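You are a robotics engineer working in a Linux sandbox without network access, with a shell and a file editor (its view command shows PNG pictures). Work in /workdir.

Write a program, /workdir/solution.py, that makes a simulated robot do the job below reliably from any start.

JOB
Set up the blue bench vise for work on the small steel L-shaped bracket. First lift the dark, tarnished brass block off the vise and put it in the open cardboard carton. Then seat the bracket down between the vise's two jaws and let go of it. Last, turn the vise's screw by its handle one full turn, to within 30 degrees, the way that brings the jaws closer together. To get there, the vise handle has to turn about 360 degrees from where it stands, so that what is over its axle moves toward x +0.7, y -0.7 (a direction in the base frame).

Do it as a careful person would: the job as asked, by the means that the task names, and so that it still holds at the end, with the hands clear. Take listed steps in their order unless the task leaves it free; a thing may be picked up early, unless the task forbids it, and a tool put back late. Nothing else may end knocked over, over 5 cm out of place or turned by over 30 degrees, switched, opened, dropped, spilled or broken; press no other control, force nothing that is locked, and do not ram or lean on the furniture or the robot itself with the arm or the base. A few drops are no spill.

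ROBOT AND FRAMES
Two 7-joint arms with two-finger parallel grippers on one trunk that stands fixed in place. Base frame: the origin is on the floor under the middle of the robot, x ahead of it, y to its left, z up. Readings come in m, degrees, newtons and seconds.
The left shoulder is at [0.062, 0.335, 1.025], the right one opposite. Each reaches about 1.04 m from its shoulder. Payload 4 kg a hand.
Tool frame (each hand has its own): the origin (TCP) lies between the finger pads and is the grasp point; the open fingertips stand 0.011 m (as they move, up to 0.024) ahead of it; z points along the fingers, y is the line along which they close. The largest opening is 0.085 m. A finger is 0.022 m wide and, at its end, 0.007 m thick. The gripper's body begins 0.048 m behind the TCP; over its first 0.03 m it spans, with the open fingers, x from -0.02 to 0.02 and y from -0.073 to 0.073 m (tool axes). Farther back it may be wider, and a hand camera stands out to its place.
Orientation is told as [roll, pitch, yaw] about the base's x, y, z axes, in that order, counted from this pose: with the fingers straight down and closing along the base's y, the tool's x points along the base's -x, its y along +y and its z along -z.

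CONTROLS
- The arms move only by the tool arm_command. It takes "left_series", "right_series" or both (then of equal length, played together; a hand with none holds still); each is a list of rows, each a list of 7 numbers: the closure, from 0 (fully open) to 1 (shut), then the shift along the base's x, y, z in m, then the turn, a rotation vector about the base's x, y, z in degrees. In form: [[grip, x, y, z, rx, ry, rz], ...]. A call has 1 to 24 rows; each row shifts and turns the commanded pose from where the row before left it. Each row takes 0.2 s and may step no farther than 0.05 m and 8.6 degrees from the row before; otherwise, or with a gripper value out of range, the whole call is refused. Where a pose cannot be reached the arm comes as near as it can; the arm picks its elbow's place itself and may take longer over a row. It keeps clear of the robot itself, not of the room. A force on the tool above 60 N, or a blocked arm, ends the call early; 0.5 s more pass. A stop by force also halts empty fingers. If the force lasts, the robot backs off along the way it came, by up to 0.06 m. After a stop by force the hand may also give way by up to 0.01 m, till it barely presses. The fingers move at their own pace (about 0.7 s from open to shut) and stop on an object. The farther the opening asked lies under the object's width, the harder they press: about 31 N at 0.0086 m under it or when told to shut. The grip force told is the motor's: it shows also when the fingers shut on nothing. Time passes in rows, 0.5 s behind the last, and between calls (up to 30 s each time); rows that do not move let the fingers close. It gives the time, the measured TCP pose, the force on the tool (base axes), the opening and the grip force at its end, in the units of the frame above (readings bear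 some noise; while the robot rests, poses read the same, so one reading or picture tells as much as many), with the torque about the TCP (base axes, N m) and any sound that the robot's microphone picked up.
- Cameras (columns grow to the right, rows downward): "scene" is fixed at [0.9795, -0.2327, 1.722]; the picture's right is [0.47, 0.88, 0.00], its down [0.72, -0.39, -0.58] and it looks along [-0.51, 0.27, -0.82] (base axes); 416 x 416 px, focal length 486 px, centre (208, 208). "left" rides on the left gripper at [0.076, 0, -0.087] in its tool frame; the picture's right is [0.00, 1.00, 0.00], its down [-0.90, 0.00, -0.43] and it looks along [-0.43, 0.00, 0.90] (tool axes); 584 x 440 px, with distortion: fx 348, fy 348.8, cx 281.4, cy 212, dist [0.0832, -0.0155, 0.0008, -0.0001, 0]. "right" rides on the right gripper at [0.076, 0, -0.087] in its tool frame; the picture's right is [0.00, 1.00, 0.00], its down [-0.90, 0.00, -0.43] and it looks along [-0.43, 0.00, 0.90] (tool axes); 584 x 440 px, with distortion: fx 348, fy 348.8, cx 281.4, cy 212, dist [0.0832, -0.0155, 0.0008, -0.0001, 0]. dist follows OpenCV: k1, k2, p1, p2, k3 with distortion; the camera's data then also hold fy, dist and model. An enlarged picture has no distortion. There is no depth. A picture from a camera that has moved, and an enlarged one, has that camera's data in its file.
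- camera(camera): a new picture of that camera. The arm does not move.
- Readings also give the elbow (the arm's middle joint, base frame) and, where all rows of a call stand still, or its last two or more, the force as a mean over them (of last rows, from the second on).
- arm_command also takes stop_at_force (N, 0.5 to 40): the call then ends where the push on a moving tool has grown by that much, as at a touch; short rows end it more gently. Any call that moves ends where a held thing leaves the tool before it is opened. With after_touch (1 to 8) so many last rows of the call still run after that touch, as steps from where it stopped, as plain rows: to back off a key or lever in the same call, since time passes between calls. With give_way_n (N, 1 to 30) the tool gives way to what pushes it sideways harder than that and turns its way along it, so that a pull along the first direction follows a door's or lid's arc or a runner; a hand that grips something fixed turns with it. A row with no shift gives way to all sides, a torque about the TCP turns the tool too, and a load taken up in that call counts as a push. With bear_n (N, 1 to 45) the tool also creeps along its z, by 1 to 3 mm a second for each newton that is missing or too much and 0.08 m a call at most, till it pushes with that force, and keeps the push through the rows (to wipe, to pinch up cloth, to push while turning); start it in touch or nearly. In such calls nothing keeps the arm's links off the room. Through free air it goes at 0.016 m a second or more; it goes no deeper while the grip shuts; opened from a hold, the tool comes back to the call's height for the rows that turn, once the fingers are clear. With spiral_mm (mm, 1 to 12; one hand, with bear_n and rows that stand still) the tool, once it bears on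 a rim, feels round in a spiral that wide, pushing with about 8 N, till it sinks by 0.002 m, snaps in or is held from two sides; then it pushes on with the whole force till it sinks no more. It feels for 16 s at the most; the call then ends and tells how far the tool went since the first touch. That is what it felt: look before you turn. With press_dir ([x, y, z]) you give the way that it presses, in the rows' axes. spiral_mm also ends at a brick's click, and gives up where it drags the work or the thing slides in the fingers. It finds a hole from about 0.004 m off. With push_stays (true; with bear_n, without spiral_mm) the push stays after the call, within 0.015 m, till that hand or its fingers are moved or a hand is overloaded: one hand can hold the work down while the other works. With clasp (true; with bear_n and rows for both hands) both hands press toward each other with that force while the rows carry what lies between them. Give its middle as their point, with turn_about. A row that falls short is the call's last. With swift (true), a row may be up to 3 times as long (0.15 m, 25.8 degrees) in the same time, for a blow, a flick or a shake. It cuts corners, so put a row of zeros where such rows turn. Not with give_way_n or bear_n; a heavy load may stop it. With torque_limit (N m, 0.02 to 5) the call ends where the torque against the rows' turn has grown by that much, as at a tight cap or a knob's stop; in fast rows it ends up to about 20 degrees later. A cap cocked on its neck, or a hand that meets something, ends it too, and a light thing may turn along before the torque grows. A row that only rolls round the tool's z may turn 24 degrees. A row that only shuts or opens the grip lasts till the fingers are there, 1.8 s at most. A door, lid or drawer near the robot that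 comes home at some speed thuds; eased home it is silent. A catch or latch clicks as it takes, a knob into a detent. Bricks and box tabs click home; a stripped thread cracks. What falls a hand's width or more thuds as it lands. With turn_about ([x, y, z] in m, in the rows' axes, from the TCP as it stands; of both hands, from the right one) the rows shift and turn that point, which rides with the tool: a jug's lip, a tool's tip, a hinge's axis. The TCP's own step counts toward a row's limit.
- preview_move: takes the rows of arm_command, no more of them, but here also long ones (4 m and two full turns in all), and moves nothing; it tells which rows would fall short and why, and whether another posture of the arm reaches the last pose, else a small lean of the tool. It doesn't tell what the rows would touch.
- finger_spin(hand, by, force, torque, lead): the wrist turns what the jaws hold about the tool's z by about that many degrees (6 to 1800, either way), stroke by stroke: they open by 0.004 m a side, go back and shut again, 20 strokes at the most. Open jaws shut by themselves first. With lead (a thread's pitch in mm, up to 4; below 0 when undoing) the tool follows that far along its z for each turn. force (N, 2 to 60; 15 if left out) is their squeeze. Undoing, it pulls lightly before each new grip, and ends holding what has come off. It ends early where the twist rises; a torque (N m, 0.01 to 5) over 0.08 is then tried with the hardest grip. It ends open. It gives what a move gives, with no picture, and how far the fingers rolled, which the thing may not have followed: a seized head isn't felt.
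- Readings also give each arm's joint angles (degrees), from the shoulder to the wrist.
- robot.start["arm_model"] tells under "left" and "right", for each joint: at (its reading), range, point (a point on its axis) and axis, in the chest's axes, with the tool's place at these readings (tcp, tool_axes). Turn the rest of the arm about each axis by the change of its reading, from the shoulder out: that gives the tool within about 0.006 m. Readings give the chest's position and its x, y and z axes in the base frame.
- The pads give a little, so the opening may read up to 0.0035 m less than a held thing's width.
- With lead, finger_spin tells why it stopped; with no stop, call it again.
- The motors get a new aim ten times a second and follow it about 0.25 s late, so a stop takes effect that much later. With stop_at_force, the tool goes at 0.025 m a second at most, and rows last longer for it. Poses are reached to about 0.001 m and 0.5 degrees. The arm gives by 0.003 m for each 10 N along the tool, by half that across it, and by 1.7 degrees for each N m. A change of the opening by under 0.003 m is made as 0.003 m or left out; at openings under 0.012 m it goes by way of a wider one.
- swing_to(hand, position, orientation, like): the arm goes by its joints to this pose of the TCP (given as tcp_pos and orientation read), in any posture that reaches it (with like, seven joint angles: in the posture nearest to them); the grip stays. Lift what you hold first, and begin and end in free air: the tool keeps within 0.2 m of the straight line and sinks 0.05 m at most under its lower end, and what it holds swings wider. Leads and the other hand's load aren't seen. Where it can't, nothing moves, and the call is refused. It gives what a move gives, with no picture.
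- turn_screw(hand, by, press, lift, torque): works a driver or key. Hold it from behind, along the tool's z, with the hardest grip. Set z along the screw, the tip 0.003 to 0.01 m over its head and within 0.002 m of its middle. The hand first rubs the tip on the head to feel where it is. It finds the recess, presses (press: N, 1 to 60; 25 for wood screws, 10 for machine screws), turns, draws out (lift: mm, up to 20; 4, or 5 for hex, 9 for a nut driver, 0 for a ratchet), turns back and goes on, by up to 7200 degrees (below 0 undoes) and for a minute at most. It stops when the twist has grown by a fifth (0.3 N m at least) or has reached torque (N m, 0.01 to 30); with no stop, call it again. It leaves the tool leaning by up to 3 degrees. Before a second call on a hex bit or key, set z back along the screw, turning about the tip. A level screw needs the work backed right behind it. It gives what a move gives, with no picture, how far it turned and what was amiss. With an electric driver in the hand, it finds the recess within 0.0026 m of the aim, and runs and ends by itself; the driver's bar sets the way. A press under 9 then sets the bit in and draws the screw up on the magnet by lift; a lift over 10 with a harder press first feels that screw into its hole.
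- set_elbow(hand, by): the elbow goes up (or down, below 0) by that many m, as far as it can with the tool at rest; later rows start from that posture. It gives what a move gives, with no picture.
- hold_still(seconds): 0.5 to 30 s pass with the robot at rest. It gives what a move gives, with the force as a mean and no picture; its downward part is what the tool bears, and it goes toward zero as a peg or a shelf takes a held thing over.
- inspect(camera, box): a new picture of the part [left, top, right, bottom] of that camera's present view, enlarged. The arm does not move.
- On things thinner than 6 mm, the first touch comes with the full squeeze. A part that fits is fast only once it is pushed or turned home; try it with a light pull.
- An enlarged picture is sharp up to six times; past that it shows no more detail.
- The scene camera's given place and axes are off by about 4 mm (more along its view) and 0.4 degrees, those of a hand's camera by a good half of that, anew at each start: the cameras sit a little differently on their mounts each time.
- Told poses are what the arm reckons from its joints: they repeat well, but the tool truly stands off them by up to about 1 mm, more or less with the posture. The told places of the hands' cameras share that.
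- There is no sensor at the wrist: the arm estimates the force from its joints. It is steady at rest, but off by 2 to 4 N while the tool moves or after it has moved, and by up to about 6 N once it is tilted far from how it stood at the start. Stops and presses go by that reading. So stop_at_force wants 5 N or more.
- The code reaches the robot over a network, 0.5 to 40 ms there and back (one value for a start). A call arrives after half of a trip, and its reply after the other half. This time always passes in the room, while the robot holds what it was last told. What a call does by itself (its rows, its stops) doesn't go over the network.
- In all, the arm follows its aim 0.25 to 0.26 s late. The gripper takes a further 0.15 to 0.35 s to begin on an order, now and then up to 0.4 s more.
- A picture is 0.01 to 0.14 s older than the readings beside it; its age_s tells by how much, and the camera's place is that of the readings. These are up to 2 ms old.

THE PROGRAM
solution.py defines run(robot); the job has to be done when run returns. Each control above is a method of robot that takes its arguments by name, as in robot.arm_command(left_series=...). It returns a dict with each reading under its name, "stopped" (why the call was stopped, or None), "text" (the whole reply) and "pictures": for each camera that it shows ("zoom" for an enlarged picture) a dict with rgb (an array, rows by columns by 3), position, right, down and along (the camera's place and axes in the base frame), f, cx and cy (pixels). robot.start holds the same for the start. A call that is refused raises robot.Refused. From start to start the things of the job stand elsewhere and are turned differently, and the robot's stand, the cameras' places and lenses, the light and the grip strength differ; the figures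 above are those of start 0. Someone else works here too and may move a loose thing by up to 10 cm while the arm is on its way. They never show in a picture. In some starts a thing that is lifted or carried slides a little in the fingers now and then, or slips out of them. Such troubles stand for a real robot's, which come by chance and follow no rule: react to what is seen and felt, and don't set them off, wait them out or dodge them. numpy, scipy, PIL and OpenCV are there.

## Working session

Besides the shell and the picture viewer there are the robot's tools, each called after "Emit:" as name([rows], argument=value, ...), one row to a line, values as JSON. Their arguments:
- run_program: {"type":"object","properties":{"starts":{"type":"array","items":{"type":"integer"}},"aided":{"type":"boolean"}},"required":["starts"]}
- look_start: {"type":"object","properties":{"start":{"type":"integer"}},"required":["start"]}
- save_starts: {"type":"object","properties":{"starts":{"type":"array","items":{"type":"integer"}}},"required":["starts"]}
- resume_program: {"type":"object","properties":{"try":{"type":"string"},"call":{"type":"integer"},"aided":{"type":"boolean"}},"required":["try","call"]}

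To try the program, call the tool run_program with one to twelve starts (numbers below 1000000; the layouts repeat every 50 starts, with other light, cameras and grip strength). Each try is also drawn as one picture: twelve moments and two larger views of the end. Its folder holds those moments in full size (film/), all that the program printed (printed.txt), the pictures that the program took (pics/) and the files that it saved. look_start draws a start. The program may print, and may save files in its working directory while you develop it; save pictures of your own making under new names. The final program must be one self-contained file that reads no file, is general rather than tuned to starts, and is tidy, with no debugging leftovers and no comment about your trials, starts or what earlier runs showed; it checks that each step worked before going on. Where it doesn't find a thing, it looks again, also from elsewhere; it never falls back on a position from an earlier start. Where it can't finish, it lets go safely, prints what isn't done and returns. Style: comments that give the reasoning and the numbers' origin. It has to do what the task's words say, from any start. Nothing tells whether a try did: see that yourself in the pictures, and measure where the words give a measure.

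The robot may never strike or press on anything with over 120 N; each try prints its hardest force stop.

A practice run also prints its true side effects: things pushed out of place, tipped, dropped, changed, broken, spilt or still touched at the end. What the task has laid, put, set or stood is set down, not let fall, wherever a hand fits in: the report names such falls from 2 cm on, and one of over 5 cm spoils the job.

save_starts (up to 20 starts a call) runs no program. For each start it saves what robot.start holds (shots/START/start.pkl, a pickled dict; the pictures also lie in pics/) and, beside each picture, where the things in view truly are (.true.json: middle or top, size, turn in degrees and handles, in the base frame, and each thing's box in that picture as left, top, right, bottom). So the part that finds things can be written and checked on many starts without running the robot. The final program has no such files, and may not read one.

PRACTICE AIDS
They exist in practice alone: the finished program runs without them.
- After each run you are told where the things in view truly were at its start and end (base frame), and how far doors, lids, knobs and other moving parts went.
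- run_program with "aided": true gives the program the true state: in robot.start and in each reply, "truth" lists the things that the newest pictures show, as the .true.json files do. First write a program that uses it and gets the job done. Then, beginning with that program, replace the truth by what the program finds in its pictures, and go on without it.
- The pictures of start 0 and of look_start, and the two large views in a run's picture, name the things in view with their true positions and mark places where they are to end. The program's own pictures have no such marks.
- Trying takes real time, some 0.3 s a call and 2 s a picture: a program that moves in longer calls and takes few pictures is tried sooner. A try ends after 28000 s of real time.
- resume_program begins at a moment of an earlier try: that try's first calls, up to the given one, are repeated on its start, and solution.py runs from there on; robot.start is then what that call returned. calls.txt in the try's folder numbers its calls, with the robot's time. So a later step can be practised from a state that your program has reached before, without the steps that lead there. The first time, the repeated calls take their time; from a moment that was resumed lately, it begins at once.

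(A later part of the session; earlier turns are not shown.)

```bash
cd /workdir; cat > dev/summ2.py <<'E'
import json,pickle,glob,numpy as np,sys
names=set()
for s in sorted(int(p.split('/')[1]) for p in glob.glob('shots/*')):
    T={}
    for c in ('scene','left','right'):
        for x in json.load(open(f'shots/{s}/pics/000_{c}.true.json'))['things']: T[x['name']]=x
    names|=set(T)
    b=T['tarnished brass manifold']; c=T['empty pump carton']; k=T['corner brace']; h=T['vise handle']
    a=np.array(h['axis'][:2]);a/=np.linalg.norm(a); u=np.array([a[1],-a[0]])
    o=np.array(b['centre'][:2])
    f=lambda p:np.round([(np.array(p[:2])-o)@u,(np.array(p[:2])-o)@a],3)
    print(s,'vise',o,b['yaw'],b['centre'][2],'carton',f(c['centre']),c['yaw'],'brace',f(k['centre']),k['yaw'],k['size'],k['tilt'],'knob',f(h['handles'][0]),h['handles'][0][2])
print(names)
E
python3 dev/summ2.py
python3 - <<'E'
import pickle,numpy as np,cv2
for k,rng in enumerate([range(0,12),range(12,24),range(24,35)]):
    ims=[]
    for s in rng:
        im=pickle.load(open(f'shots/{s}/start.pkl','rb'))['pictures']['scene']['rgb'][:,:,::-1].copy()
        cv2.putText(im,str(s),(5,20),0,0.7,(0,255,0),2); ims.append(im)
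    while len(ims)<12: ims.append(ims[0]*0)
    cv2.imwrite(f'dev/m{k}.png',np.vstack([np.hstack(ims[i:i+4]) for i in (0,4,8)]))
E
```

```text
0 vise [ 0.767 -0.11 ] 45.0 1.014 carton [-0.38   0.078] 127.0 brace [-0.252 -0.011] -170.0 [0.014, 0.025, 0.025] 0 knob [ 0.055 -0.124] 0.923
1 vise [0.67  0.515] 90.0 1.014 carton [-0.145 -0.006] 174.0 brace [-0.022  0.148] 75.0 [0.014, 0.025, 0.025] 0 knob [ 0.055 -0.125] 0.923
2 vise [ 0.767 -0.039] 45.0 1.014 carton [-0.356  0.077] -47.0 brace [-0.177  0.025] 49.0 [0.014, 0.025, 0.025] 0 knob [ 0.055 -0.124] 0.923
3 vise [0.62  0.515] 90.0 1.014 carton [-0.414  0.021] 32.0 brace [-0.191  0.055] -24.0 [0.014, 0.025, 0.025] 0 knob [ 0.055 -0.125] 0.923
4 vise [ 0.767 -0.11 ] 45.0 1.014 carton [-0.564  0.013] -137.0 brace [-0.066  0.183] -77.0 [0.014, 0.025, 0.025] 0 knob [ 0.055 -0.124] 0.923
5 vise [ 0.838 -0.039] 45.0 1.014 carton [-0.451  0.064] 59.0 brace [-0.22   0.087] 97.0 [0.014, 0.025, 0.025] 0 knob [ 0.054 -0.125] 0.923
6 vise [ 0.803 -0.074] 45.0 1.014 carton [-0.293  0.071] -174.0 brace [-0.151  0.038] 156.0 [0.014, 0.025, 0.025] 0 knob [ 0.055 -0.126] 0.923
7 vise [ 0.767 -0.11 ] 45.0 1.014 carton [-0.291  0.047] 67.0 brace [-0.19   0.078] 41.0 [0.014, 0.025, 0.025] 0 knob [ 0.055 -0.124] 0.923
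8 vise [0.62  0.515] 90.0 1.014 carton [-0.359  0.027] 114.0 brace [0.104 0.063] -99.0 [0.014, 0.025, 0.025] 0 knob [ 0.055 -0.125] 0.923
9 vise [ 0.838 -0.11 ] 45.0 1.014 carton [-0.386  0.088] -101.0 brace [-0.163  0.101] -111.0 [0.014, 0.025, 0.025] 0 knob [ 0.054 -0.125] 0.923
10 vise [ 0.767 -0.039] 45.0 1.014 carton [-0.426  0.074] 58.0 brace [-0.33  -0.012] 172.0 [0.014, 0.025, 0.025] 0 knob [ 0.055 -0.124] 0.923
11 vise [ 0.803 -0.145] 45.0 1.014 carton [-0.366  0.035] 173.0 brace [-0.211  0.124] -63.0 [0.014, 0.025, 0.025] 0 knob [ 0.054 -0.125] 0.923
12 vise [ 0.767 -0.11 ] 45.0 1.014 carton [-0.212  0.072] 86.0 brace [-0.095  0.081] 53.0 [0.014, 0.025, 0.025] 0 knob [ 0.055 -0.124] 0.923
13 vise [ 0.803 -0.074] 45.0 1.014 carton [-0.477  0.006] -29.0 brace [-0.23   0.134] 71.0 [0.014, 0.025, 0.025] 0 knob [ 0.055 -0.126] 0.923
14 vise [ 0.665 -0.47 ] 0.0 1.014 carton [-0.19   0.043] -62.0 brace [0.087 0.09 ] 170.0 [0.014, 0.025, 0.025] 0 knob [ 0.055 -0.125] 0.923
15 vise [ 0.565 -0.62 ] 0.0 1.014 carton [-0.322  0.109] -87.0 brace [-0.075  0.024] -85.0 [0.014, 0.025, 0.025] 0 knob [ 0.055 -0.125] 0.923
16 vise [ 0.803 -0.074] 45.0 1.014 carton [-0.424  0.035] -134.0 brace [-0.497  0.043] 114.0 [0.014, 0.025, 0.025] 0 knob [ 0.055 -0.126] 0.923
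17 vise [ 0.803 -0.074] 45.0 1.014 carton [-0.468  0.064] 28.0 brace [-0.096  0.167] 104.0 [0.014, 0.025, 0.025] 0 knob [ 0.055 -0.126] 0.923
18 vise [ 0.732 -0.074] 45.0 1.014 carton [-0.322  0.05 ] 43.0 brace [-0.226  0.132] -23.0 [0.014, 0.025, 0.025] 0 knob [ 0.055 -0.126] 0.923
19 vise [ 0.803 -0.074] 45.0 1.014 carton [-0.236  0.016] 61.0 brace [-0.112  0.153] 159.0 [0.014, 0.025, 0.025] 0 knob [ 0.055 -0.126] 0.923
20 vise [ 0.803 -0.074] 45.0 1.014 carton [-0.474  0.072] -148.0 brace [-0.103  0.02 ] 39.0 [0.014, 0.025, 0.025] 0 knob [ 0.055 -0.126] 0.923
21 vise [ 0.803 -0.074] 45.0 1.014 carton [-0.373  0.084] -24.0 brace [-0.07   0.271] 179.0 [0.014, 0.025, 0.025] 0 knob [ 0.055 -0.126] 0.923
22 vise [ 0.873 -0.145] 45.0 1.014 carton [-0.364  0.039] 129.0 brace [-0.1    0.188] 179.0 [0.014, 0.025, 0.025] 0 knob [ 0.055 -0.124] 0.923
23 vise [ 0.838 -0.039] 45.0 1.014 carton [-0.557  0.007] 117.0 brace [-0.188  0.148] -43.0 [0.014, 0.025, 0.025] 0 knob [ 0.054 -0.125] 0.923
24 vise [ 0.873 -0.074] 45.0 1.014 carton [-0.216  0.033] 108.0 brace [-0.083  0.226] -109.0 [0.014, 0.025, 0.025] 0 knob [ 0.056 -0.125] 0.923
25 vise [0.67  0.465] 90.0 1.014 carton [-0.19   0.074] 91.0 brace [-0.071  0.189] 47.0 [0.014, 0.025, 0.025] 0 knob [ 0.055 -0.125] 0.923
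26 vise [ 0.803 -0.074] 45.0 1.014 carton [-0.444  0.034] -139.0 brace [-0.204  0.156] -130.0 [0.014, 0.025, 0.025] 0 knob [ 0.055 -0.126] 0.923
27 vise [ 0.767 -0.11 ] 45.0 1.014 carton [-0.259  0.076] 69.0 brace [-0.099  0.249] 100.0 [0.014, 0.025, 0.025] 0 knob [ 0.055 -0.124] 0.923
28 vise [ 0.803 -0.074] 45.0 1.014 carton [-0.43 -0.  ] -55.0 brace [-0.268  0.087] -129.0 [0.014, 0.025, 0.025] 0 knob [ 0.055 -0.126] 0.923
29 vise [ 0.732 -0.074] 45.0 1.014 carton [-0.426  0.096] -50.0 brace [-0.19   0.022] 9.0 [0.014, 0.025, 0.025] 0 knob [ 0.055 -0.126] 0.923
30 vise [0.62  0.515] 90.0 1.014 carton [-0.464  0.019] -158.0 brace [0.056 0.244] 102.0 [0.014, 0.025, 0.025] 0 knob [ 0.055 -0.125] 0.923
31 vise [ 0.803 -0.145] 45.0 1.014 carton [-0.362  0.017] 56.0 brace [-0.182  0.09 ] -39.0 [0.014, 0.025, 0.025] 0 knob [ 0.054 -0.125] 0.923
32 vise [ 0.803 -0.004] 45.0 1.014 carton [-0.34   0.073] -148.0 brace [-0.199  0.308] 18.0 [0.014, 0.025, 0.025] 0 knob [ 0.054 -0.125] 0.923
33 vise [ 0.565 -0.62 ] 0.0 1.014 carton [-0.293  0.016] 51.0 brace [-0.005  0.192] -168.0 [0.014, 0.025, 0.025] 0 knob [ 0.055 -0.125] 0.923
34 vise [ 0.767 -0.11 ] 45.0 1.014 carton [-0.32   0.006] 45.0 brace [-0.069 -0.004] -142.0 [0.014, 0.025, 0.025] 0 knob [ 0.055 -0.124] 0.923
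{'corner brace', 'tarnished brass manifold', 'vise jaw', 'vise handle', 'pipe wrench', 'vise jaws', 'hand vacuum power button', 'hand vacuum', 'empty pump carton'}
```

View /workdir/dev/m0.png

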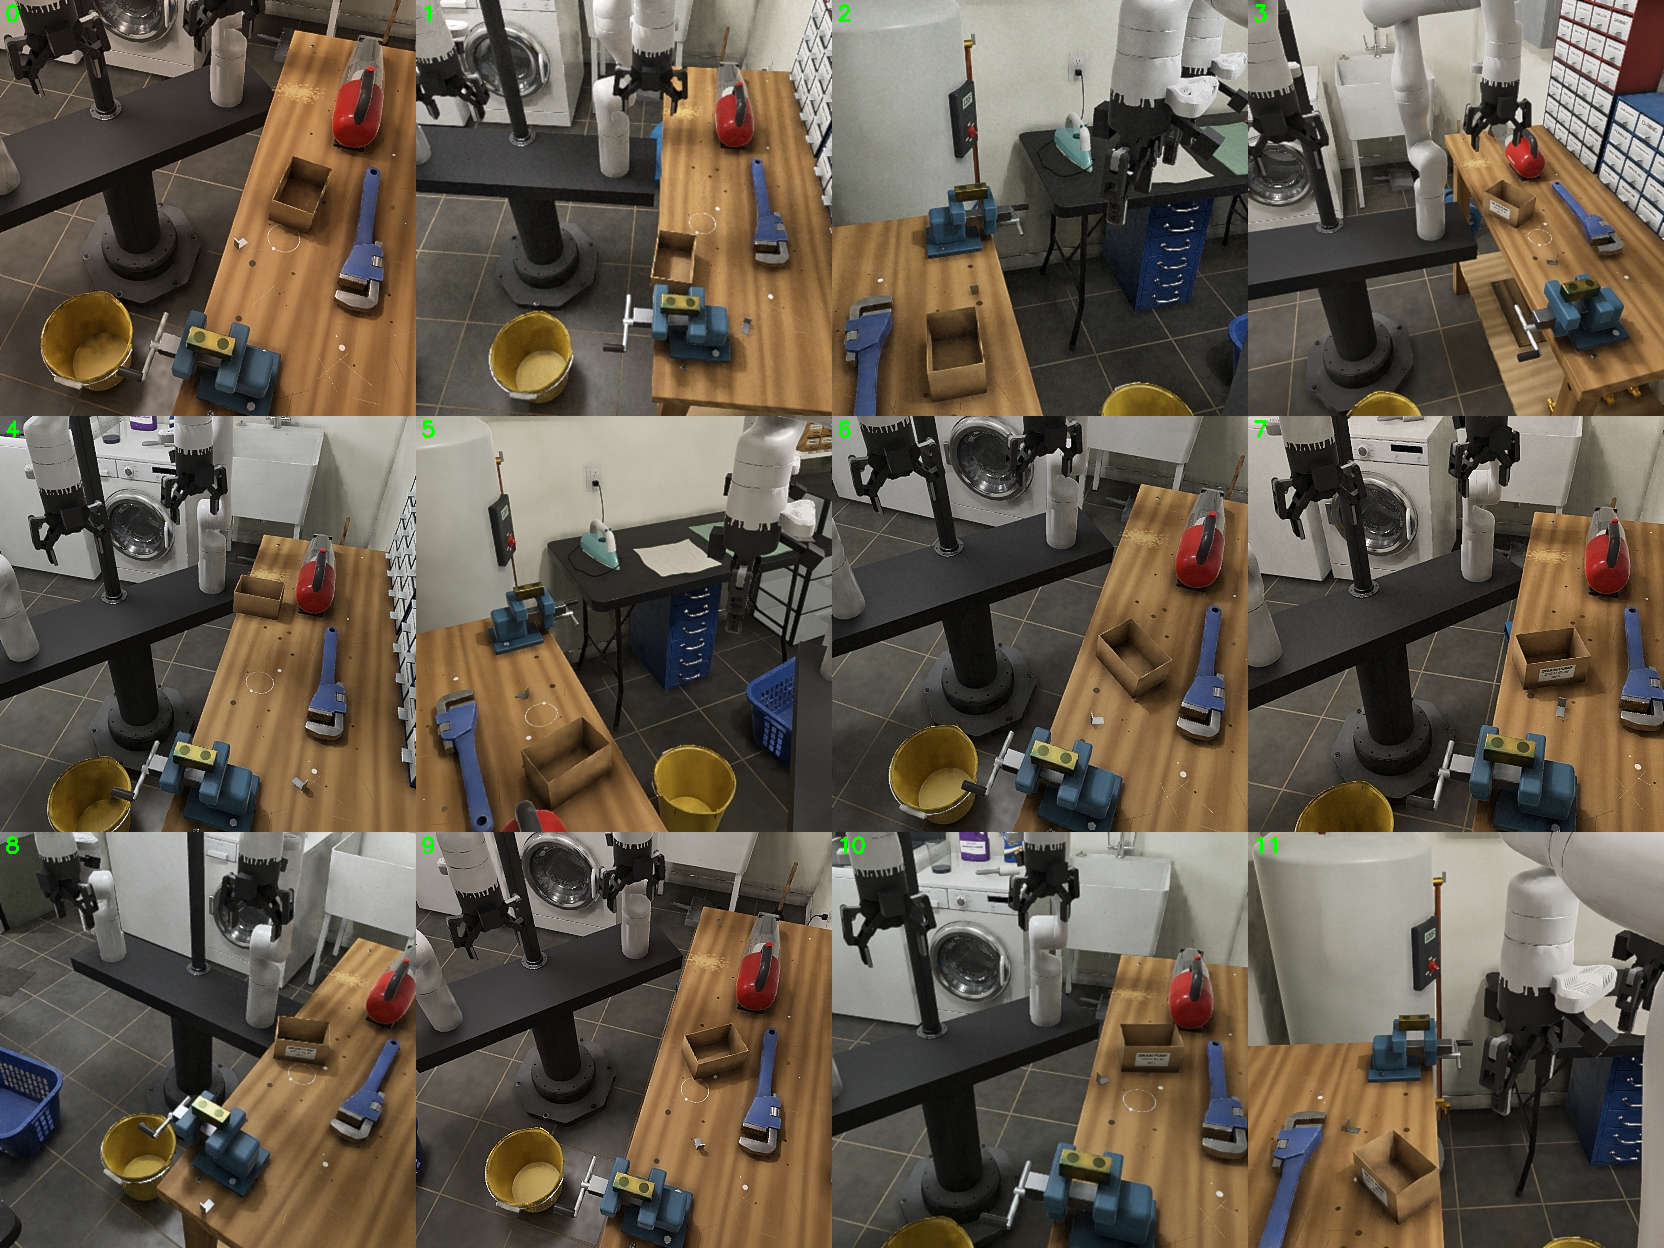

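View /workdir/dev/m1.png

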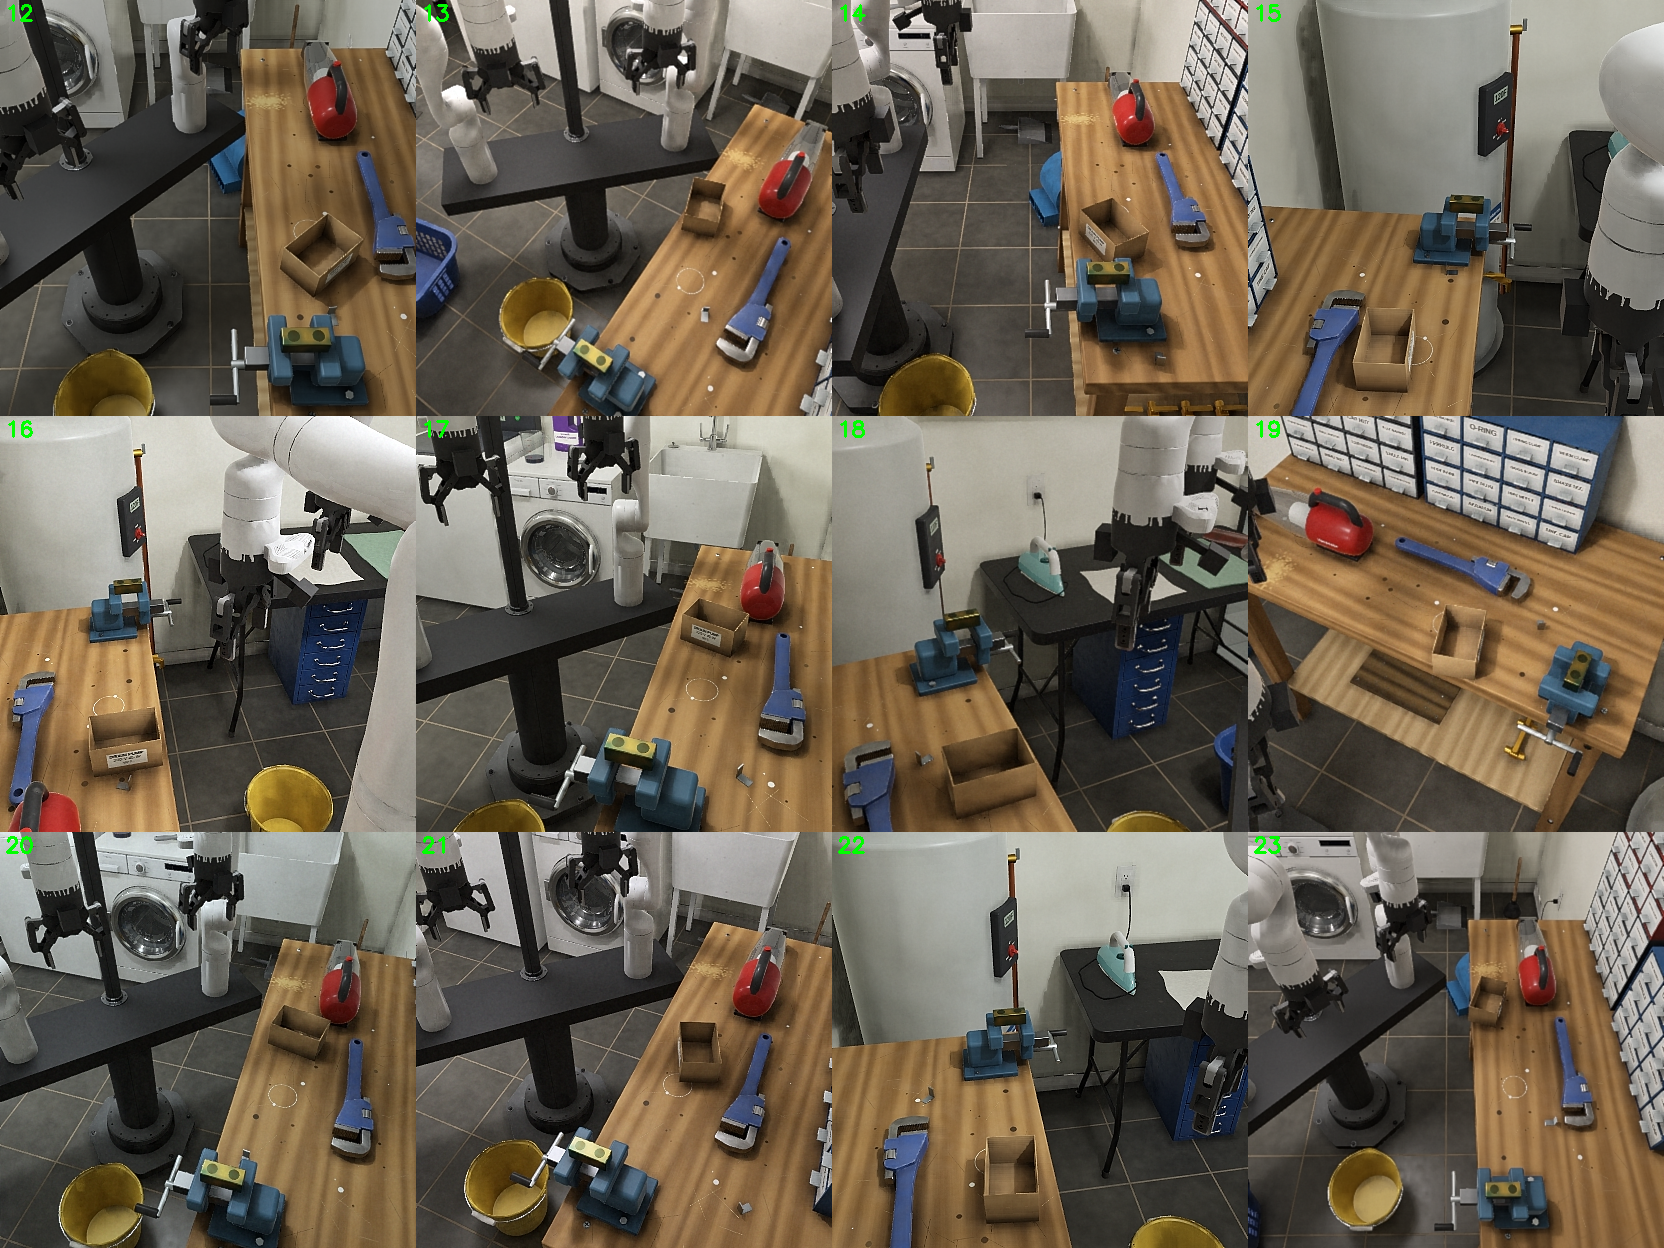

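```bash
cd /workdir; cat > dev/lib0.py <<'E'
import numpy as np, cv2, pickle, time
from scipy.spatial.transform import Rotation as Rot
R0=np.diag([-1.,1,-1]); Z=np.array([0,0,1.])
def unit(v): v=np.asarray(v,float); return v/np.linalg.norm(v)
def R_of(o): return Rot.from_euler('xyz',o,degrees=True).as_matrix()@R0
def o_of(R): return Rot.from_matrix(R@R0.T).as_euler('xyz',degrees=True)
def down(yaw): return R_of([0,0,yaw])
def rot(ax,deg): return Rot.from_rotvec(unit(ax)*np.radians(deg)).as_matrix()
CAMP=np.array([0.076,0,-0.087]); CAMR=np.array([[0,1,0],[-.903,0,-.43],[-.43,0,.903]]).T
def view_pose(target,dirn,dist,right):
    al=unit(dirn); r=unit(right-al*(al@right)); d=np.cross(al,r)
    R=np.array([r,d,al]).T@CAMR.T
    R=Rot.from_matrix(R).as_matrix()
    return np.array(target)-al*dist-R@CAMP,R
class B:
    def __init__(s,robot):
        s.r=robot; s.last=robot.start; s.grip={'left':0,'right':0}; s.pics=[]; s.truth={}
        s.upd(robot.start)
    def upd(s,r):
        if 'left_tcp_pos' in r: s.last=r
        t=r.get('truth')
        if t:
            for x in (t['things'] if isinstance(t,dict) and 'things' in t else t):
                if isinstance(x,dict): s.truth[x['name']]=x
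        return r
    def pose(s,h): return np.array(s.last[h+'_tcp_pos']),R_of(s.last[h+'_orientation'])
    def move(s,h,p,R=None,step=0.04,**kw):
        p0,Ra=s.pose(h); R=Ra if R is None else R
        rv=Rot.from_matrix(R@Ra.T).as_rotvec(degrees=True); d=np.array(p)-p0
        n=max(1,int(np.ceil(max(np.linalg.norm(d)/step,np.linalg.norm(rv)/8))))
        rows=[[s.grip[h],*map(float,d/n),*map(float,rv/n)]]*n
        for i in range(0,n,24):
            r=s.upd(s.r.arm_command(**{h+'_series':rows[i:i+24]},**kw))
            if r['stopped']: print('stopped',r['stopped']); break
        p1,R1=s.pose(h)
        print('move',h,np.round(p,4),'err',np.round(p1-p,4),np.round(Rot.from_matrix(R1@R.T).as_rotvec(degrees=True),1),s.last[h+'_joint angles'],s.last[h+'_wrist_force'],'t',s.last['time'])
        return r
    def setgrip(s,h,g):
        s.grip[h]=g
        r=s.upd(s.r.arm_command(**{h+'_series':[[g,0,0,0,0,0,0]]}))
        print('grip',g,r[h+'_gripper_width'],r[h+'_finger_force']); return r
    def pic(s,c,name,box=None):
        r=s.upd(s.r.camera(camera=c) if box is None else s.r.inspect(camera=c,box=box))
        p=list(r['pictures'].values())[0]; s.pics.append((name,p)); cv2.imwrite(name+'.png',p['rgb'][:,:,::-1]); return p
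    def save(s): pickle.dump(s.pics,open('mypics.pkl','wb'))
E
cat dev/lib0.py > solution.py; cat >> solution.py <<'E'
def run(robot):
    b=B(robot)
    print(type(robot.start['truth']), str(robot.start['truth'])[:300])
    print([m for m in dir(robot) if not m.startswith('_')])
    o=np.array([0.767,-0.11,0.961]); a=unit([1,1,0]); u=unit([1,-1,0])
    r=b.move('right',[0.45,-0.2,1.25],down(45))
    print(r.keys(), r['text'], list(r['pictures']))
    p,R=view_pose(o,[0,0,-1],0.30,-u); 
    r=b.move('right',p,R); b.pic('right','v_top'); 
    z=b.pic('right','v_top_z',[180,110,380,310]); print({k:(v if k!='rgb' else v.shape) for k,v in z.items()})
    p,R=view_pose(o,unit(a*0.7-Z),0.30,-u); b.move('right',p,R); b.pic('right','v_front'); b.pic('right','v_front_z',[180,70,400,290])
    p,R=view_pose(o-a*0.08-Z*0.03,unit(a-Z*0.6),0.32,-u); b.move('right',p,R); b.pic('right','v_low'); b.pic('right','v_low_z',[180,70,400,290])
    b.move('right',[0.4,-0.35,1.25],down(0))
    k=np.array([0.581,0.06,0.9])
    p,R=view_pose(k,[0,0,-1],0.25,np.array([0,1.,0])); b.move('left',p+Z*0.1,R);b.move('left',p,R); b.pic('left','k_top'); b.pic('left','k_top_z',[231,162,331,262])
    p,R=view_pose(k,[0.7,0,-1],0.25,np.array([0,1.,0])); b.move('left',p,R); b.pic('left','k_side'); b.pic('left','k_side_z',[231,162,331,262])
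    b.move('left',p+Z*0.2,R)
    p,R=view_pose(o,unit(u*0.7-Z),0.3,a); b.move('left',p+Z*0.05,R); b.move('left',p,R); b.pic('left','v_side'); b.pic('left','v_side_z',[150,90,410,350])
    z=b.pic('scene','s_z',[110,290,260,416]); print({k:(v if k!='rgb' else v.shape) for k,v in z.items()})
    b.save()
E
```

```text
(no output)
```

Emit:
run_program(starts=[0], aided=true)

```text
start 0: the program ran to its end; ended at 17 s after 24 calls; force stops 0; side effects: none; picture: runs/003_start0/film.png
truly, at the start (base frame, m): tarnished brass manifold middle [0.767, -0.11, 1.014], turned 45.0 degrees; empty pump carton middle [0.554, 0.214, 0.925], turned 127.0 degrees; corner brace middle [0.581, 0.06, 0.902], turned -170.0 degrees; vise jaws top [0.767, -0.11, 0.961], turned -45.0 degrees; vise handle middle [0.711, -0.189, 0.923], turned to 0.0 degrees (shut 0.0, open 2880.0); hand vacuum power button middle [0.413, 0.471, 1.042], slid to -0.0 (shut 0.0, open 0.002); hand vacuum middle [0.357, 0.527, 0.966], turned -45.0 degrees
truly, at the end (base frame, m): tarnished brass manifold middle [0.767, -0.11, 1.014], turned 45.0 degrees; empty pump carton middle [0.554, 0.214, 0.925], turned 127.0 degrees; corner brace middle [0.581, 0.06, 0.902], turned -170.0 degrees; vise jaws top [0.767, -0.11, 0.961], turned -45.0 degrees; vise handle middle [0.711, -0.189, 0.923], turned to 0.0 degrees (shut 0.0, open 2880.0); vise jaw middle [0.743, -0.134, 0.963], slid to 0.0 (shut 0.0, open 0.04); pipe wrench middle [0.682, 0.286, 0.905], turned -45.0 degrees
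truly, parts that move: vise handle turns from 0 (shut) to 2880 (open) degrees: 0 at the start, 0 to 0 on the way, 0 at the end; hand vacuum power button slides from 0 (shut) to 2 (open) mm: -0 at the start, -0 to -0 on the way, -0 at the end; vise jaw slides from 0 (shut) to 40 (open) mm: 0 at the start, 0 to 0 on the way, 0 at the end
ripper_width: 0.0851
right_finger_force: 0.0
right_joint angles: [-13.8, 26.3, -72.2, 50.7, 28.4, 117.6, 175.4]
right_elbow: [0.234, -0.3828, 1.405]
right hand out of reach, approached as far as the arm can: row 6 (row 6: joint 6, 7 at its end (1 is at the shoulder); short by 0.02 m and 7.0 degrees)
right joints allow a turn about the tool's z of: [360.0, 0.0]
chest position: [0.0, -0.0, 1.0249]
chest axes: [[1.0, 0.0, 0.0], [0.0, 1.0, 0.0], [0.0, 0.0, 1.0]] []
move right [ 0.7891 -0.0879  1.1498] err [-0.3473 -0.1     0.0899] [ 16.9 -19.1  -7.1] [-12.3, 27.3, -71.5, 49.9, 29.3, 117.5, 175.4] [-0.6, 1.5, -1.3] t 3.2
{'position': array([ 0.3815, -0.2348,  1.3266]), 'right': array([-0.6138,  0.7895, -0.    ]), 'down': array([0.7132, 0.5545, 0.4289]), 'along': array([ 0.3386,  0.2632, -0.9034]), 'f': 777.4, 'cx': 294.9, 'cy': 225.9, 'age_s': 0.028, 'rgb': (443, 584, 3)}
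move right [ 0.7085 -0.1685  1.1336] err [-0.1897 -0.0133  0.0732] [-4.5  4.7 -5. ] [-9.4, 39.8, -84.9, 44.5, 48.1, 117.6, 175.4] [-1.2, 0.8, -0.8] t 4.5
move right [ 0.5952 -0.2818  1.0652] err [-0.0004 -0.0001  0.0008] [ 0.2  0.  -0.3] [-51.1, 63.8, -111.7, 90.9, 64.5, 75.3, 175.1] [-1.6, -0.3, -2.1] t 6.3
move right [ 0.4  -0.35  1.25] err [0.0006 0.0004 0.0003] [ 0.3 -0.2  0.2] [-53.5, 24.0, -90.9, 59.9, 27.1, 117.3, 156.0] [-0.7, 0.9, -1.6] t 8.5
move left [0.6122 0.06   1.1388] err [-0.135   0.0428  0.0273] [ -0.5 -13.2   0.3] [22.5, 33.8, -6.3, 39.0, -3.0, 117.9, 150.6] [-1.8, -0.6, 0.1] t 9.8
move left [0.6122 0.06   1.0388] err [-0.1243  0.0402  0.1189] [ -0.8 -13.1   0.4] [18.0, 36.3, -18.3, 37.6, 3.5, 117.4, 147.3] [-2.6, 0.0, -0.9] t 10.8
move left [0.527  0.06   1.0316] err [-0.0006 -0.0004  0.0003] [ 0.   0.  -0.2] [20.0, 28.2, -21.5, 74.7, 16.7, 71.8, 137.5] [0.9, 0.9, -0.2] t 12.4
move left [0.527  0.06   1.2316] err [-0.0001  0.0007 -0.0002] [ 0.2 -0.1  0.2] [28.3, 32.6, -15.6, 28.4, 16.0, 111.9, 145.8] [-1.3, 0.7, -1.2] t 14.2
move left [ 0.7085 -0.0515  1.1836] err [-0.1421  0.0876  0.0357] [-0.3 -0.4 34.9] [32.4, 42.2, 4.3, 11.0, 0.3, 117.4, 160.8] [-0.8, -0.5, -1.2] t 15.9
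move left [ 0.7085 -0.0515  1.1336] err [-0.1334  0.0827  0.0786] [-0.5 -0.5 32.7] [32.0, 43.9, 3.9, 9.0, 0.1, 117.4, 162.9] [0.1, 0.6, -2.7] t 16.6
{'position': array([ 0.9795, -0.2327,  1.722 ]), 'right': array([0.4709, 0.8822, 0.    ]), 'down': array([ 0.7213, -0.3851, -0.5757]), 'along': array([-0.5079,  0.2711, -0.8177]), 'f': 1348.2, 'cx': 271.8, 'cy': -160.9, 'age_s': 0.076, 'rgb': (416, 416, 3)}
```

```bash
cd /workdir; ls -R runs/003_start0 | head -80; head -c 3500 runs/003_start0/printed.txt; cat runs/003_start0/calls.txt | head -30
```

```text
runs/003_start0:
calls.txt
film
film.png
k_side.png
k_side_z.png
k_top.png
k_top_z.png
mypics.pkl
pics
printed.txt
s_z.png
solution.py
v_front.png
v_front_z.png
v_low.png
v_low_z.png
v_side.png
v_side_z.png
v_top.png
v_top_z.png

runs/003_start0/film:
00_0s.png
01_0s.png
02_6s.png
03_6s.png
04_6s.png
05_6s.png
06_12s.png
07_12s.png
08_12s.png
09_12s.png
10_17s.png
11_17s.png

runs/003_start0/pics:
000_left.json
000_left.png
000_right.json
000_right.png
000_scene.json
000_scene.png
003_right.json
003_right.png
004_zoom.json
004_zoom.png
006_right.json
006_right.png
007_zoom.json
007_zoom.png
010_right.json
010_right.png
011_zoom.json
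011_zoom.png
015_left.json
015_left.png
016_zoom.json
016_zoom.png
019_left.json
019_left.png
020_zoom.json
020_zoom.png
024_left.json
024_left.png
025_zoom.json
025_zoom.png
026_zoom.json
026_zoom.png
<class 'list'> [{'name': 'tarnished brass manifold', 'centre': [0.767, -0.11, 1.014], 'size': [0.07, 0.028, 0.028], 'yaw': 45.0, 'tilt': 0, 'foot_top_z': [1.0, 1.028]}, {'name': 'empty pump carton', 'centre': [0.554, 0.214, 0.925], 'size': [0.125, 0.085, 0.07], 'yaw': 127.0, 'tilt': 0, 'foot_top_z': [0.89, 0.96]},
['Refused', 'start']
move right [ 0.45 -0.2   1.25] err [-0.0158  0.0089 -0.0065] [ 0.1  0.1 -7.2] [-13.8, 26.3, -72.2, 50.7, 28.4, 117.6, 175.4] [-0.5, 1.6, -0.3] t 2.5
dict_keys(['stopped', 'text', 'time', 'left_tcp_pos', 'left_orientation', 'left_wrist_force', 'left_torque', 'left_gripper_width', 'left_finger_force', 'left_joint angles', 'left_elbow', 'right_tcp_pos', 'right_orientation', 'right_wrist_force', 'right_torque', 'right_gripper_width', 'right_finger_force', 'right_joint angles', 'right_elbow', 'right hand out of reach, approached as far as the arm can', "right joints allow a turn about the tool's z of", 'chest position', 'chest axes', 'truth', 'pictures']) time: 2.5
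left_tcp_pos: [0.3478, 0.143, 1.1901]
left_orientation: [0.0, 0.0, -0.1]
left_wrist_force: [0.0, 0.4, 0.2]
left_torque: [-0.06, -0.03, -0.04]
left_gripper_width: 0.0851
left_finger_force: 0.1
left_joint angles: [21.4, 5.1, -13.0, 74.9, 1.1, 100.1, 146.0]
left_elbow: [0.0949, 0.322, 1.4441]
right_tcp_pos: [0.4342, -0.1911, 1.2435]
right_orientation: [0.1, 0.0, 37.8]
right_wrist_force: [-0.5, 1.6, -0.3]
right_torque: [-0.34, 0.02, 0.07]
right_gripper_width: 0.0851
right_finger_force: 0.0
right_joint angles: [-13.8, 26.3, -72.2, 50.7, 28.4, 117.6, 175.4]
right_elbow: [0.234, -0.3828, 1.405]
right hand out of reach, approached as far as the arm can: row 6 (row 6: joint 6, 7 at its end (1 is at the shoulder); short by 0.02 m and 7.0 degrees)
right joints allow a turn about the tool's z of: [360.0, 0.0]
chest position: [0.0, -0.0, 1.0249]
chest axes: [[1.0, 0.0, 0.0], [0.0, 1.0, 0.0], [0.0, 0.0, 1.0]] []
move right [ 0.7891 -0.0879  1.1498] err [-0.3473 -0.1     0.0899] [ 16.9 -19.1  -7.1] [-12.3, 27.3, -71.5, 49.9, 29.3, 117.5, 175.4] [-0.6, 1.5, -1.3] t 3.2
{'position': array([ 0.3815, -0.2348,  1.3266]), 'right': array([-0.6138,  0.7895, -0.    ]), 'down': array([0.7132, 0.5545, 0.4289]), 'along': array([ 0.3386,  0.2632, -0.9034]), 'f': 777.4, 'cx': 294.9, 'cy': 225.9, 'age_s': 0.028, 'rgb': (443, 584, 3)}
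move right [ 0.7085 -0.1685  1.1336] err [-0.1897 -0.0133  0.0732] [-4.5  4.7 -5. ] [-9.4, 39.8, -84.9, 44.5, 48.1, 117.6, 175.4] [-1.2, 0.8, -0.8] t 4.5
move right [ 0.5952 -0.2818  1.0652] err [-0.0004 -0.0001  0.0008] [ 0.2  0.  -0.3] [-51.1, 63.8, -111.7, 90.9, 64.5, 75.3, 175.1] [-1.6, -0.3, -2.1] t 6.3
move right [ 0.4  -0.35  1.25] err [0.0006 0.0004 0.0003] [ 0.3 -0.2  0.2] [-53.5, 24.0, -90.9, 59.9, 27.1, 117.3, 156.0] [-0.7, 0.9, -1.6] t 8.5
move left [0.6122 0.06   1.1388] err [-0.135   0.0428  0.0273] [ -0.5 -13.2   0.3] [22.5, 33.8, -6.3, 39.0, -3.0, 117.9, 150.6] [-1.8, -0.6, 0.1] t 9.8
move left [0.6122 0.06   1.0388] err [-0.1243  0.0402  0.1189] [ -0.8 -13.1   0.4] [18.0, 36.3, -18.3, 37.6, 3.5, 117.4, 147.3] [-2.6, 0.0, -0.9] t 10.8
move left [0.527  0.06   1.0316] err [-0.0006 -0.0004  0.0003] [ 0.   0.  -0.2] [20.0, 28.2, -21.5, 74.7, 16.7, 71.8, 137.5] [0.9, 0.9, -0.2] t 12.4
move left [0.527  0.06   1.2316] err [-0.0001  0.0007 -0.0002] [ 0.2 -0.1  0.2] [28.3, 32.6, -15.6, 28.4, 16.0, 111.9, 145.8] [-1.3, 0.7, -1.2] t 14.2
move left [ 0.7085 -0.0515  1.1836] err [-0.1421  0.0876  0.0357] [-0.3 -0.4 34.9] [32.4, 42.2, 4.3, 11.0, 1 2.5 s arm_command
2 3.2 s arm_command
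3 3.2 s camera
4 3.2 s inspect
5 4.5 s arm_command
6 4.5 s camera
7 4.6 s inspect
8 6.3 s arm_command
9 6.3 s camera
10 6.3 s inspect
11 8.5 s arm_command
12 9.8 s arm_command
13 10.8 s arm_command
14 10.8 s camera
15 10.8 s inspect
16 12.4 s arm_command
17 12.4 s camera
18 12.4 s inspect
19 14.2 s arm_command
20 15.9 s arm_command
21 16.6 s arm_command
22 16.6 s camera
23 16.7 s inspect
24 16.7 s inspect
```

View /workdir/runs/003_start0/film.png

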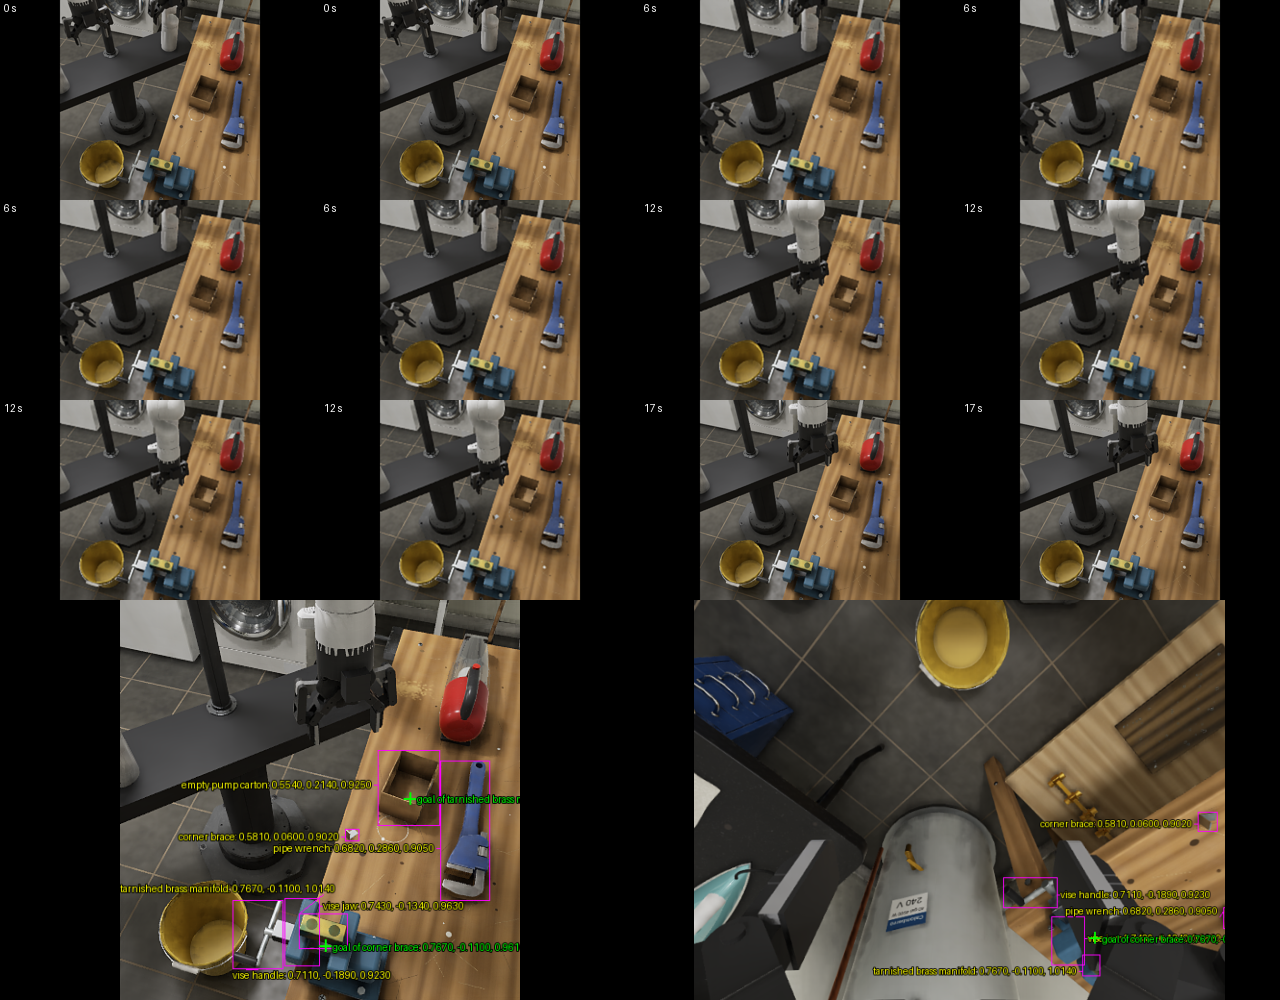

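```bash
cd /workdir; cat > dev/mont.py <<'E'
import sys,cv2,numpy as np
out=sys.argv[1]; cols=int(sys.argv[2]); H=int(sys.argv[3]); fs=sys.argv[4:]
ims=[]
for f in fs:
    im=cv2.imread(f); s=H/im.shape[0]; im=cv2.resize(im,None,fx=s,fy=s,interpolation=cv2.INTER_AREA if s<1 else cv2.INTER_CUBIC)
    cv2.putText(im,'/'.join(f.split('/')[-3:])[-34:].replace('.png',''),(3,14),0,0.45,(0,255,0),1); ims.append(im)
W=max(i.shape[1] for i in ims)
ims=[np.pad(i[:H],((0,H-i[:H].shape[0]),(0,W-i.shape[1]),(0,0))) for i in ims]
while len(ims)%cols: ims.append(ims[0]*0)
cv2.imwrite(out,np.vstack([np.hstack(ims[i:i+cols]) for i in range(0,len(ims),cols)]))
E
cd runs/003_start0; python3 ../../dev/mont.py ../../dev/m.png 3 440 v_low.png v_low_z.png s_z.png k_side.png k_side_z.png v_side.png
```

```text
(no output)
```

View /workdir/dev/m.png

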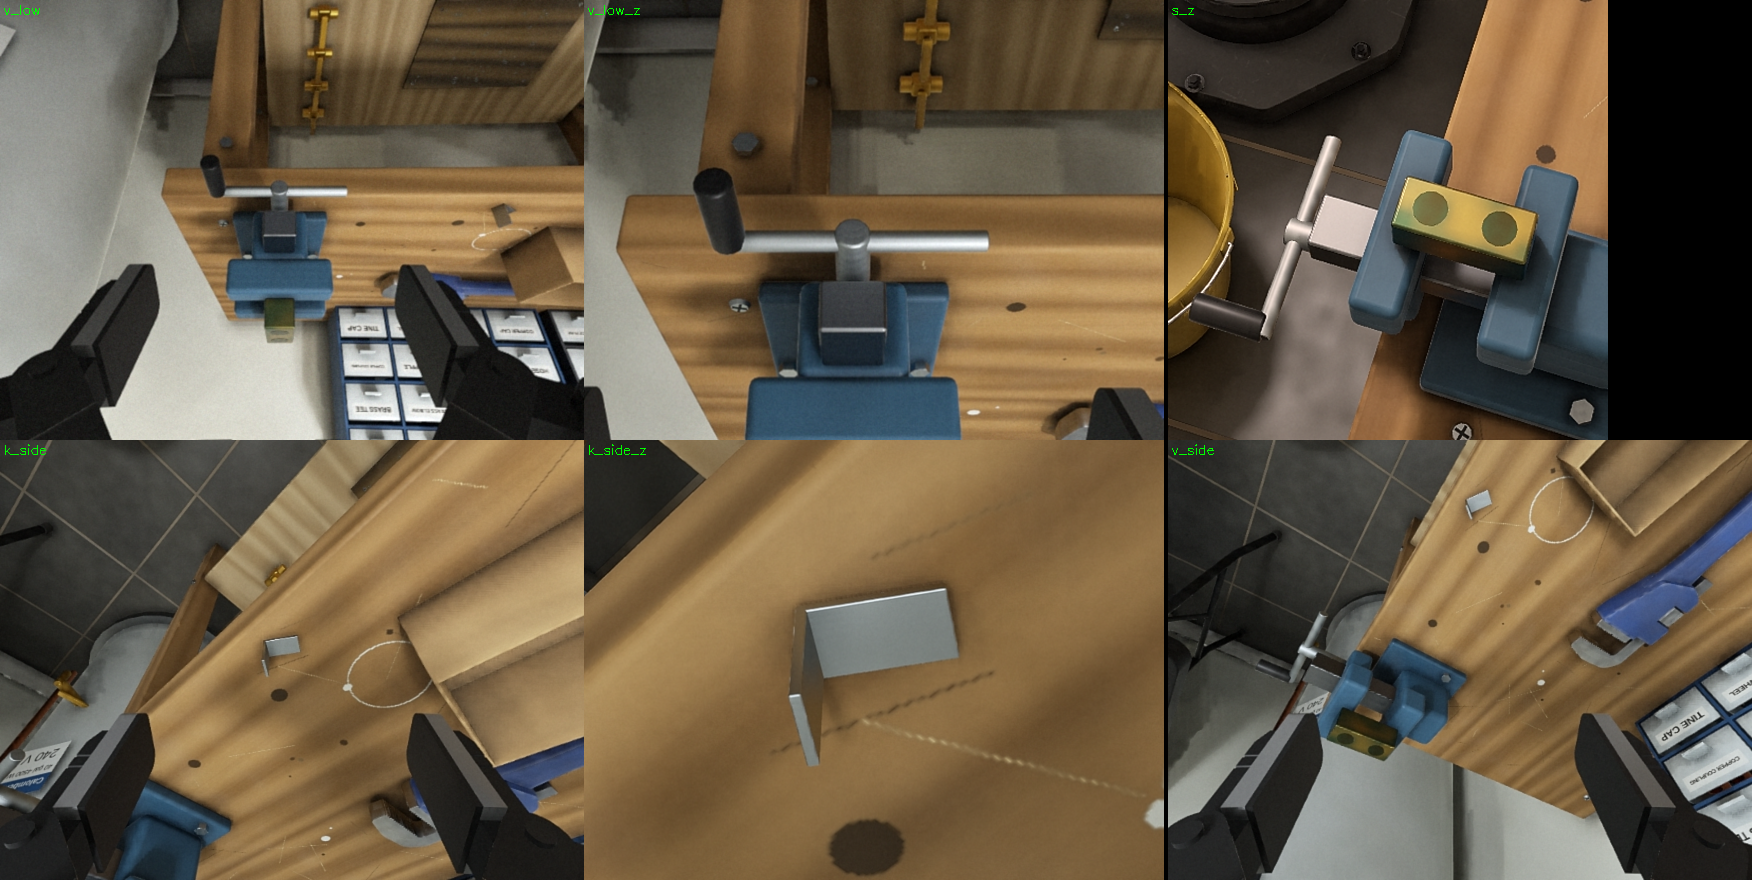

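```bash
cd /workdir; cat > dev/kin0.py <<'E'
class Kin:
    def __init__(s,start,h):
        m=start['arm_model'][h]; C=np.array(start['chest axes']).T; c=np.array(start['chest position'])
        s.q0=np.radians(m['at']); s.lim=np.radians(m['range'])
        s.pt=np.array(m['point'])@C.T+c; ax=np.array(m['axis'])@C.T; s.ax=ax/np.linalg.norm(ax,axis=1)[:,None]
        s.tcp=C@m['tcp']+c; s.R=Rot.from_matrix(C@np.array(m['tool_axes']).T).as_matrix()
        s.K=np.array([np.cross(np.eye(3),a) for a in s.ax]); s.K2=s.K@s.K
    def fk(s,q):
        n=len(q); R=np.tile(np.eye(3),(n,1,1)); t=np.zeros((n,3)); P=np.empty((n,7,3)); A=np.empty((n,7,3))
        d=q-s.q0; sn=np.sin(d); cs=1-np.cos(d)
        for j in range(7):
            P[:,j]=R@s.pt[j]+t; A[:,j]=R@s.ax[j]
            R=R@(np.eye(3)+sn[:,j,None,None]*s.K[j]+cs[:,j,None,None]*s.K2[j]); t=P[:,j]-R@s.pt[j]
        return R@s.tcp+t,R@s.R,P,A
    def ik(s,p,R,q,it=60,margin=3):
        q=np.array(q,float); lo=s.lim[:,0]+np.radians(margin); hi=s.lim[:,1]-np.radians(margin)
        for i in range(it):
            pp,RR,P,A=s.fk(q)
            e=np.hstack([p-pp,0.3*Rot.from_matrix(R@RR.transpose(0,2,1)).as_rotvec()])
            J=np.concatenate([np.cross(A,pp[:,None]-P),0.3*A],2).transpose(0,2,1)
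            for k in range(2):
                dq=(J.transpose(0,2,1)@np.linalg.solve(J@J.transpose(0,2,1)+4e-4*np.eye(6),e[...,None]))[...,0]
                if k==0: J=J*~(((q<=lo)&(dq<0))|((q>=hi)&(dq>0)))[:,None,:]
            q=np.clip(q+dq*np.minimum(1,0.4/(np.abs(dq).max(1,keepdims=True)+1e-9)),lo,hi)
        return q,np.linalg.norm(e,axis=1),P
def lean(az,deg,spin=0):
    # tool pointing down and toward azimuth az, camera on the outer side
    return rot(Z,az)@rot([0,1,0],-deg)@rot(Z,180+spin)@R0
E
cat > dev/t_kin.py <<'E'
exec(open('dev/lib0.py').read()); exec(open('dev/kin0.py').read())
st=pickle.load(open('shots/0/start.pkl','rb'))
np.set_printoptions(precision=4,suppress=True,linewidth=160)
for h in ('left','right'):
    k=Kin(st,h)
    p,R,P,A=k.fk(np.zeros((1,7))); print(h,p,R,P,A,sep='\n')
k=Kin(st,'right')
p,R,P,A=k.fk(np.radians([[-51.1, 63.8, -111.7, 90.9, 64.5, 75.3, 175.1]])); print(p,'vs',[0.5948,-0.2819,1.066])
E
python3 dev/t_kin.py
```

```text
left
[[0.0602 0.3287 2.0696]]
[[[-1.     -0.0003  0.0001]
  [ 0.0003 -1.     -0.0001]
  [ 0.0001 -0.0001  1.    ]]]
[[[0.0601 0.33   0.8965]
  [0.0601 0.3354 1.0249]
  [0.06   0.3417 1.2353]
  [0.0601 0.3354 1.4457]
  [0.0601 0.329  1.6542]
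  [0.0601 0.3288 1.7601]
  [0.0602 0.3286 1.9276]]]
[[[ 0.      0.     -1.    ]
  [ 0.0002  1.      0.    ]
  [ 0.     -0.      1.    ]
  [ 0.0002  1.      0.    ]
  [ 0.      0.      1.    ]
  [ 0.0002  1.      0.0001]
  [ 0.0001 -0.0001  1.    ]]]
right
[[ 0.06   -0.3287  2.0695]]
[[[-1.     -0.0003  0.0001]
  [ 0.0003 -1.     -0.0001]
  [ 0.0001 -0.0001  1.    ]]]
[[[ 0.0599 -0.33    0.8965]
  [ 0.06   -0.3354  1.0249]
  [ 0.0599 -0.3418  1.2353]
  [ 0.0599 -0.3354  1.4457]
  [ 0.0599 -0.329   1.6541]
  [ 0.0599 -0.3288  1.76  ]
  [ 0.0599 -0.3287  1.9274]]]
[[[ 0.      0.      1.    ]
  [ 0.0003  1.      0.    ]
  [ 0.     -0.     -1.    ]
  [ 0.0002  1.      0.    ]
  [-0.      0.0001 -1.    ]
  [ 0.0004  1.      0.0001]
  [-0.0001  0.0001 -1.    ]]]
[[ 0.5945 -0.2816  1.066 ]] vs [0.5948, -0.2819, 1.066]
```

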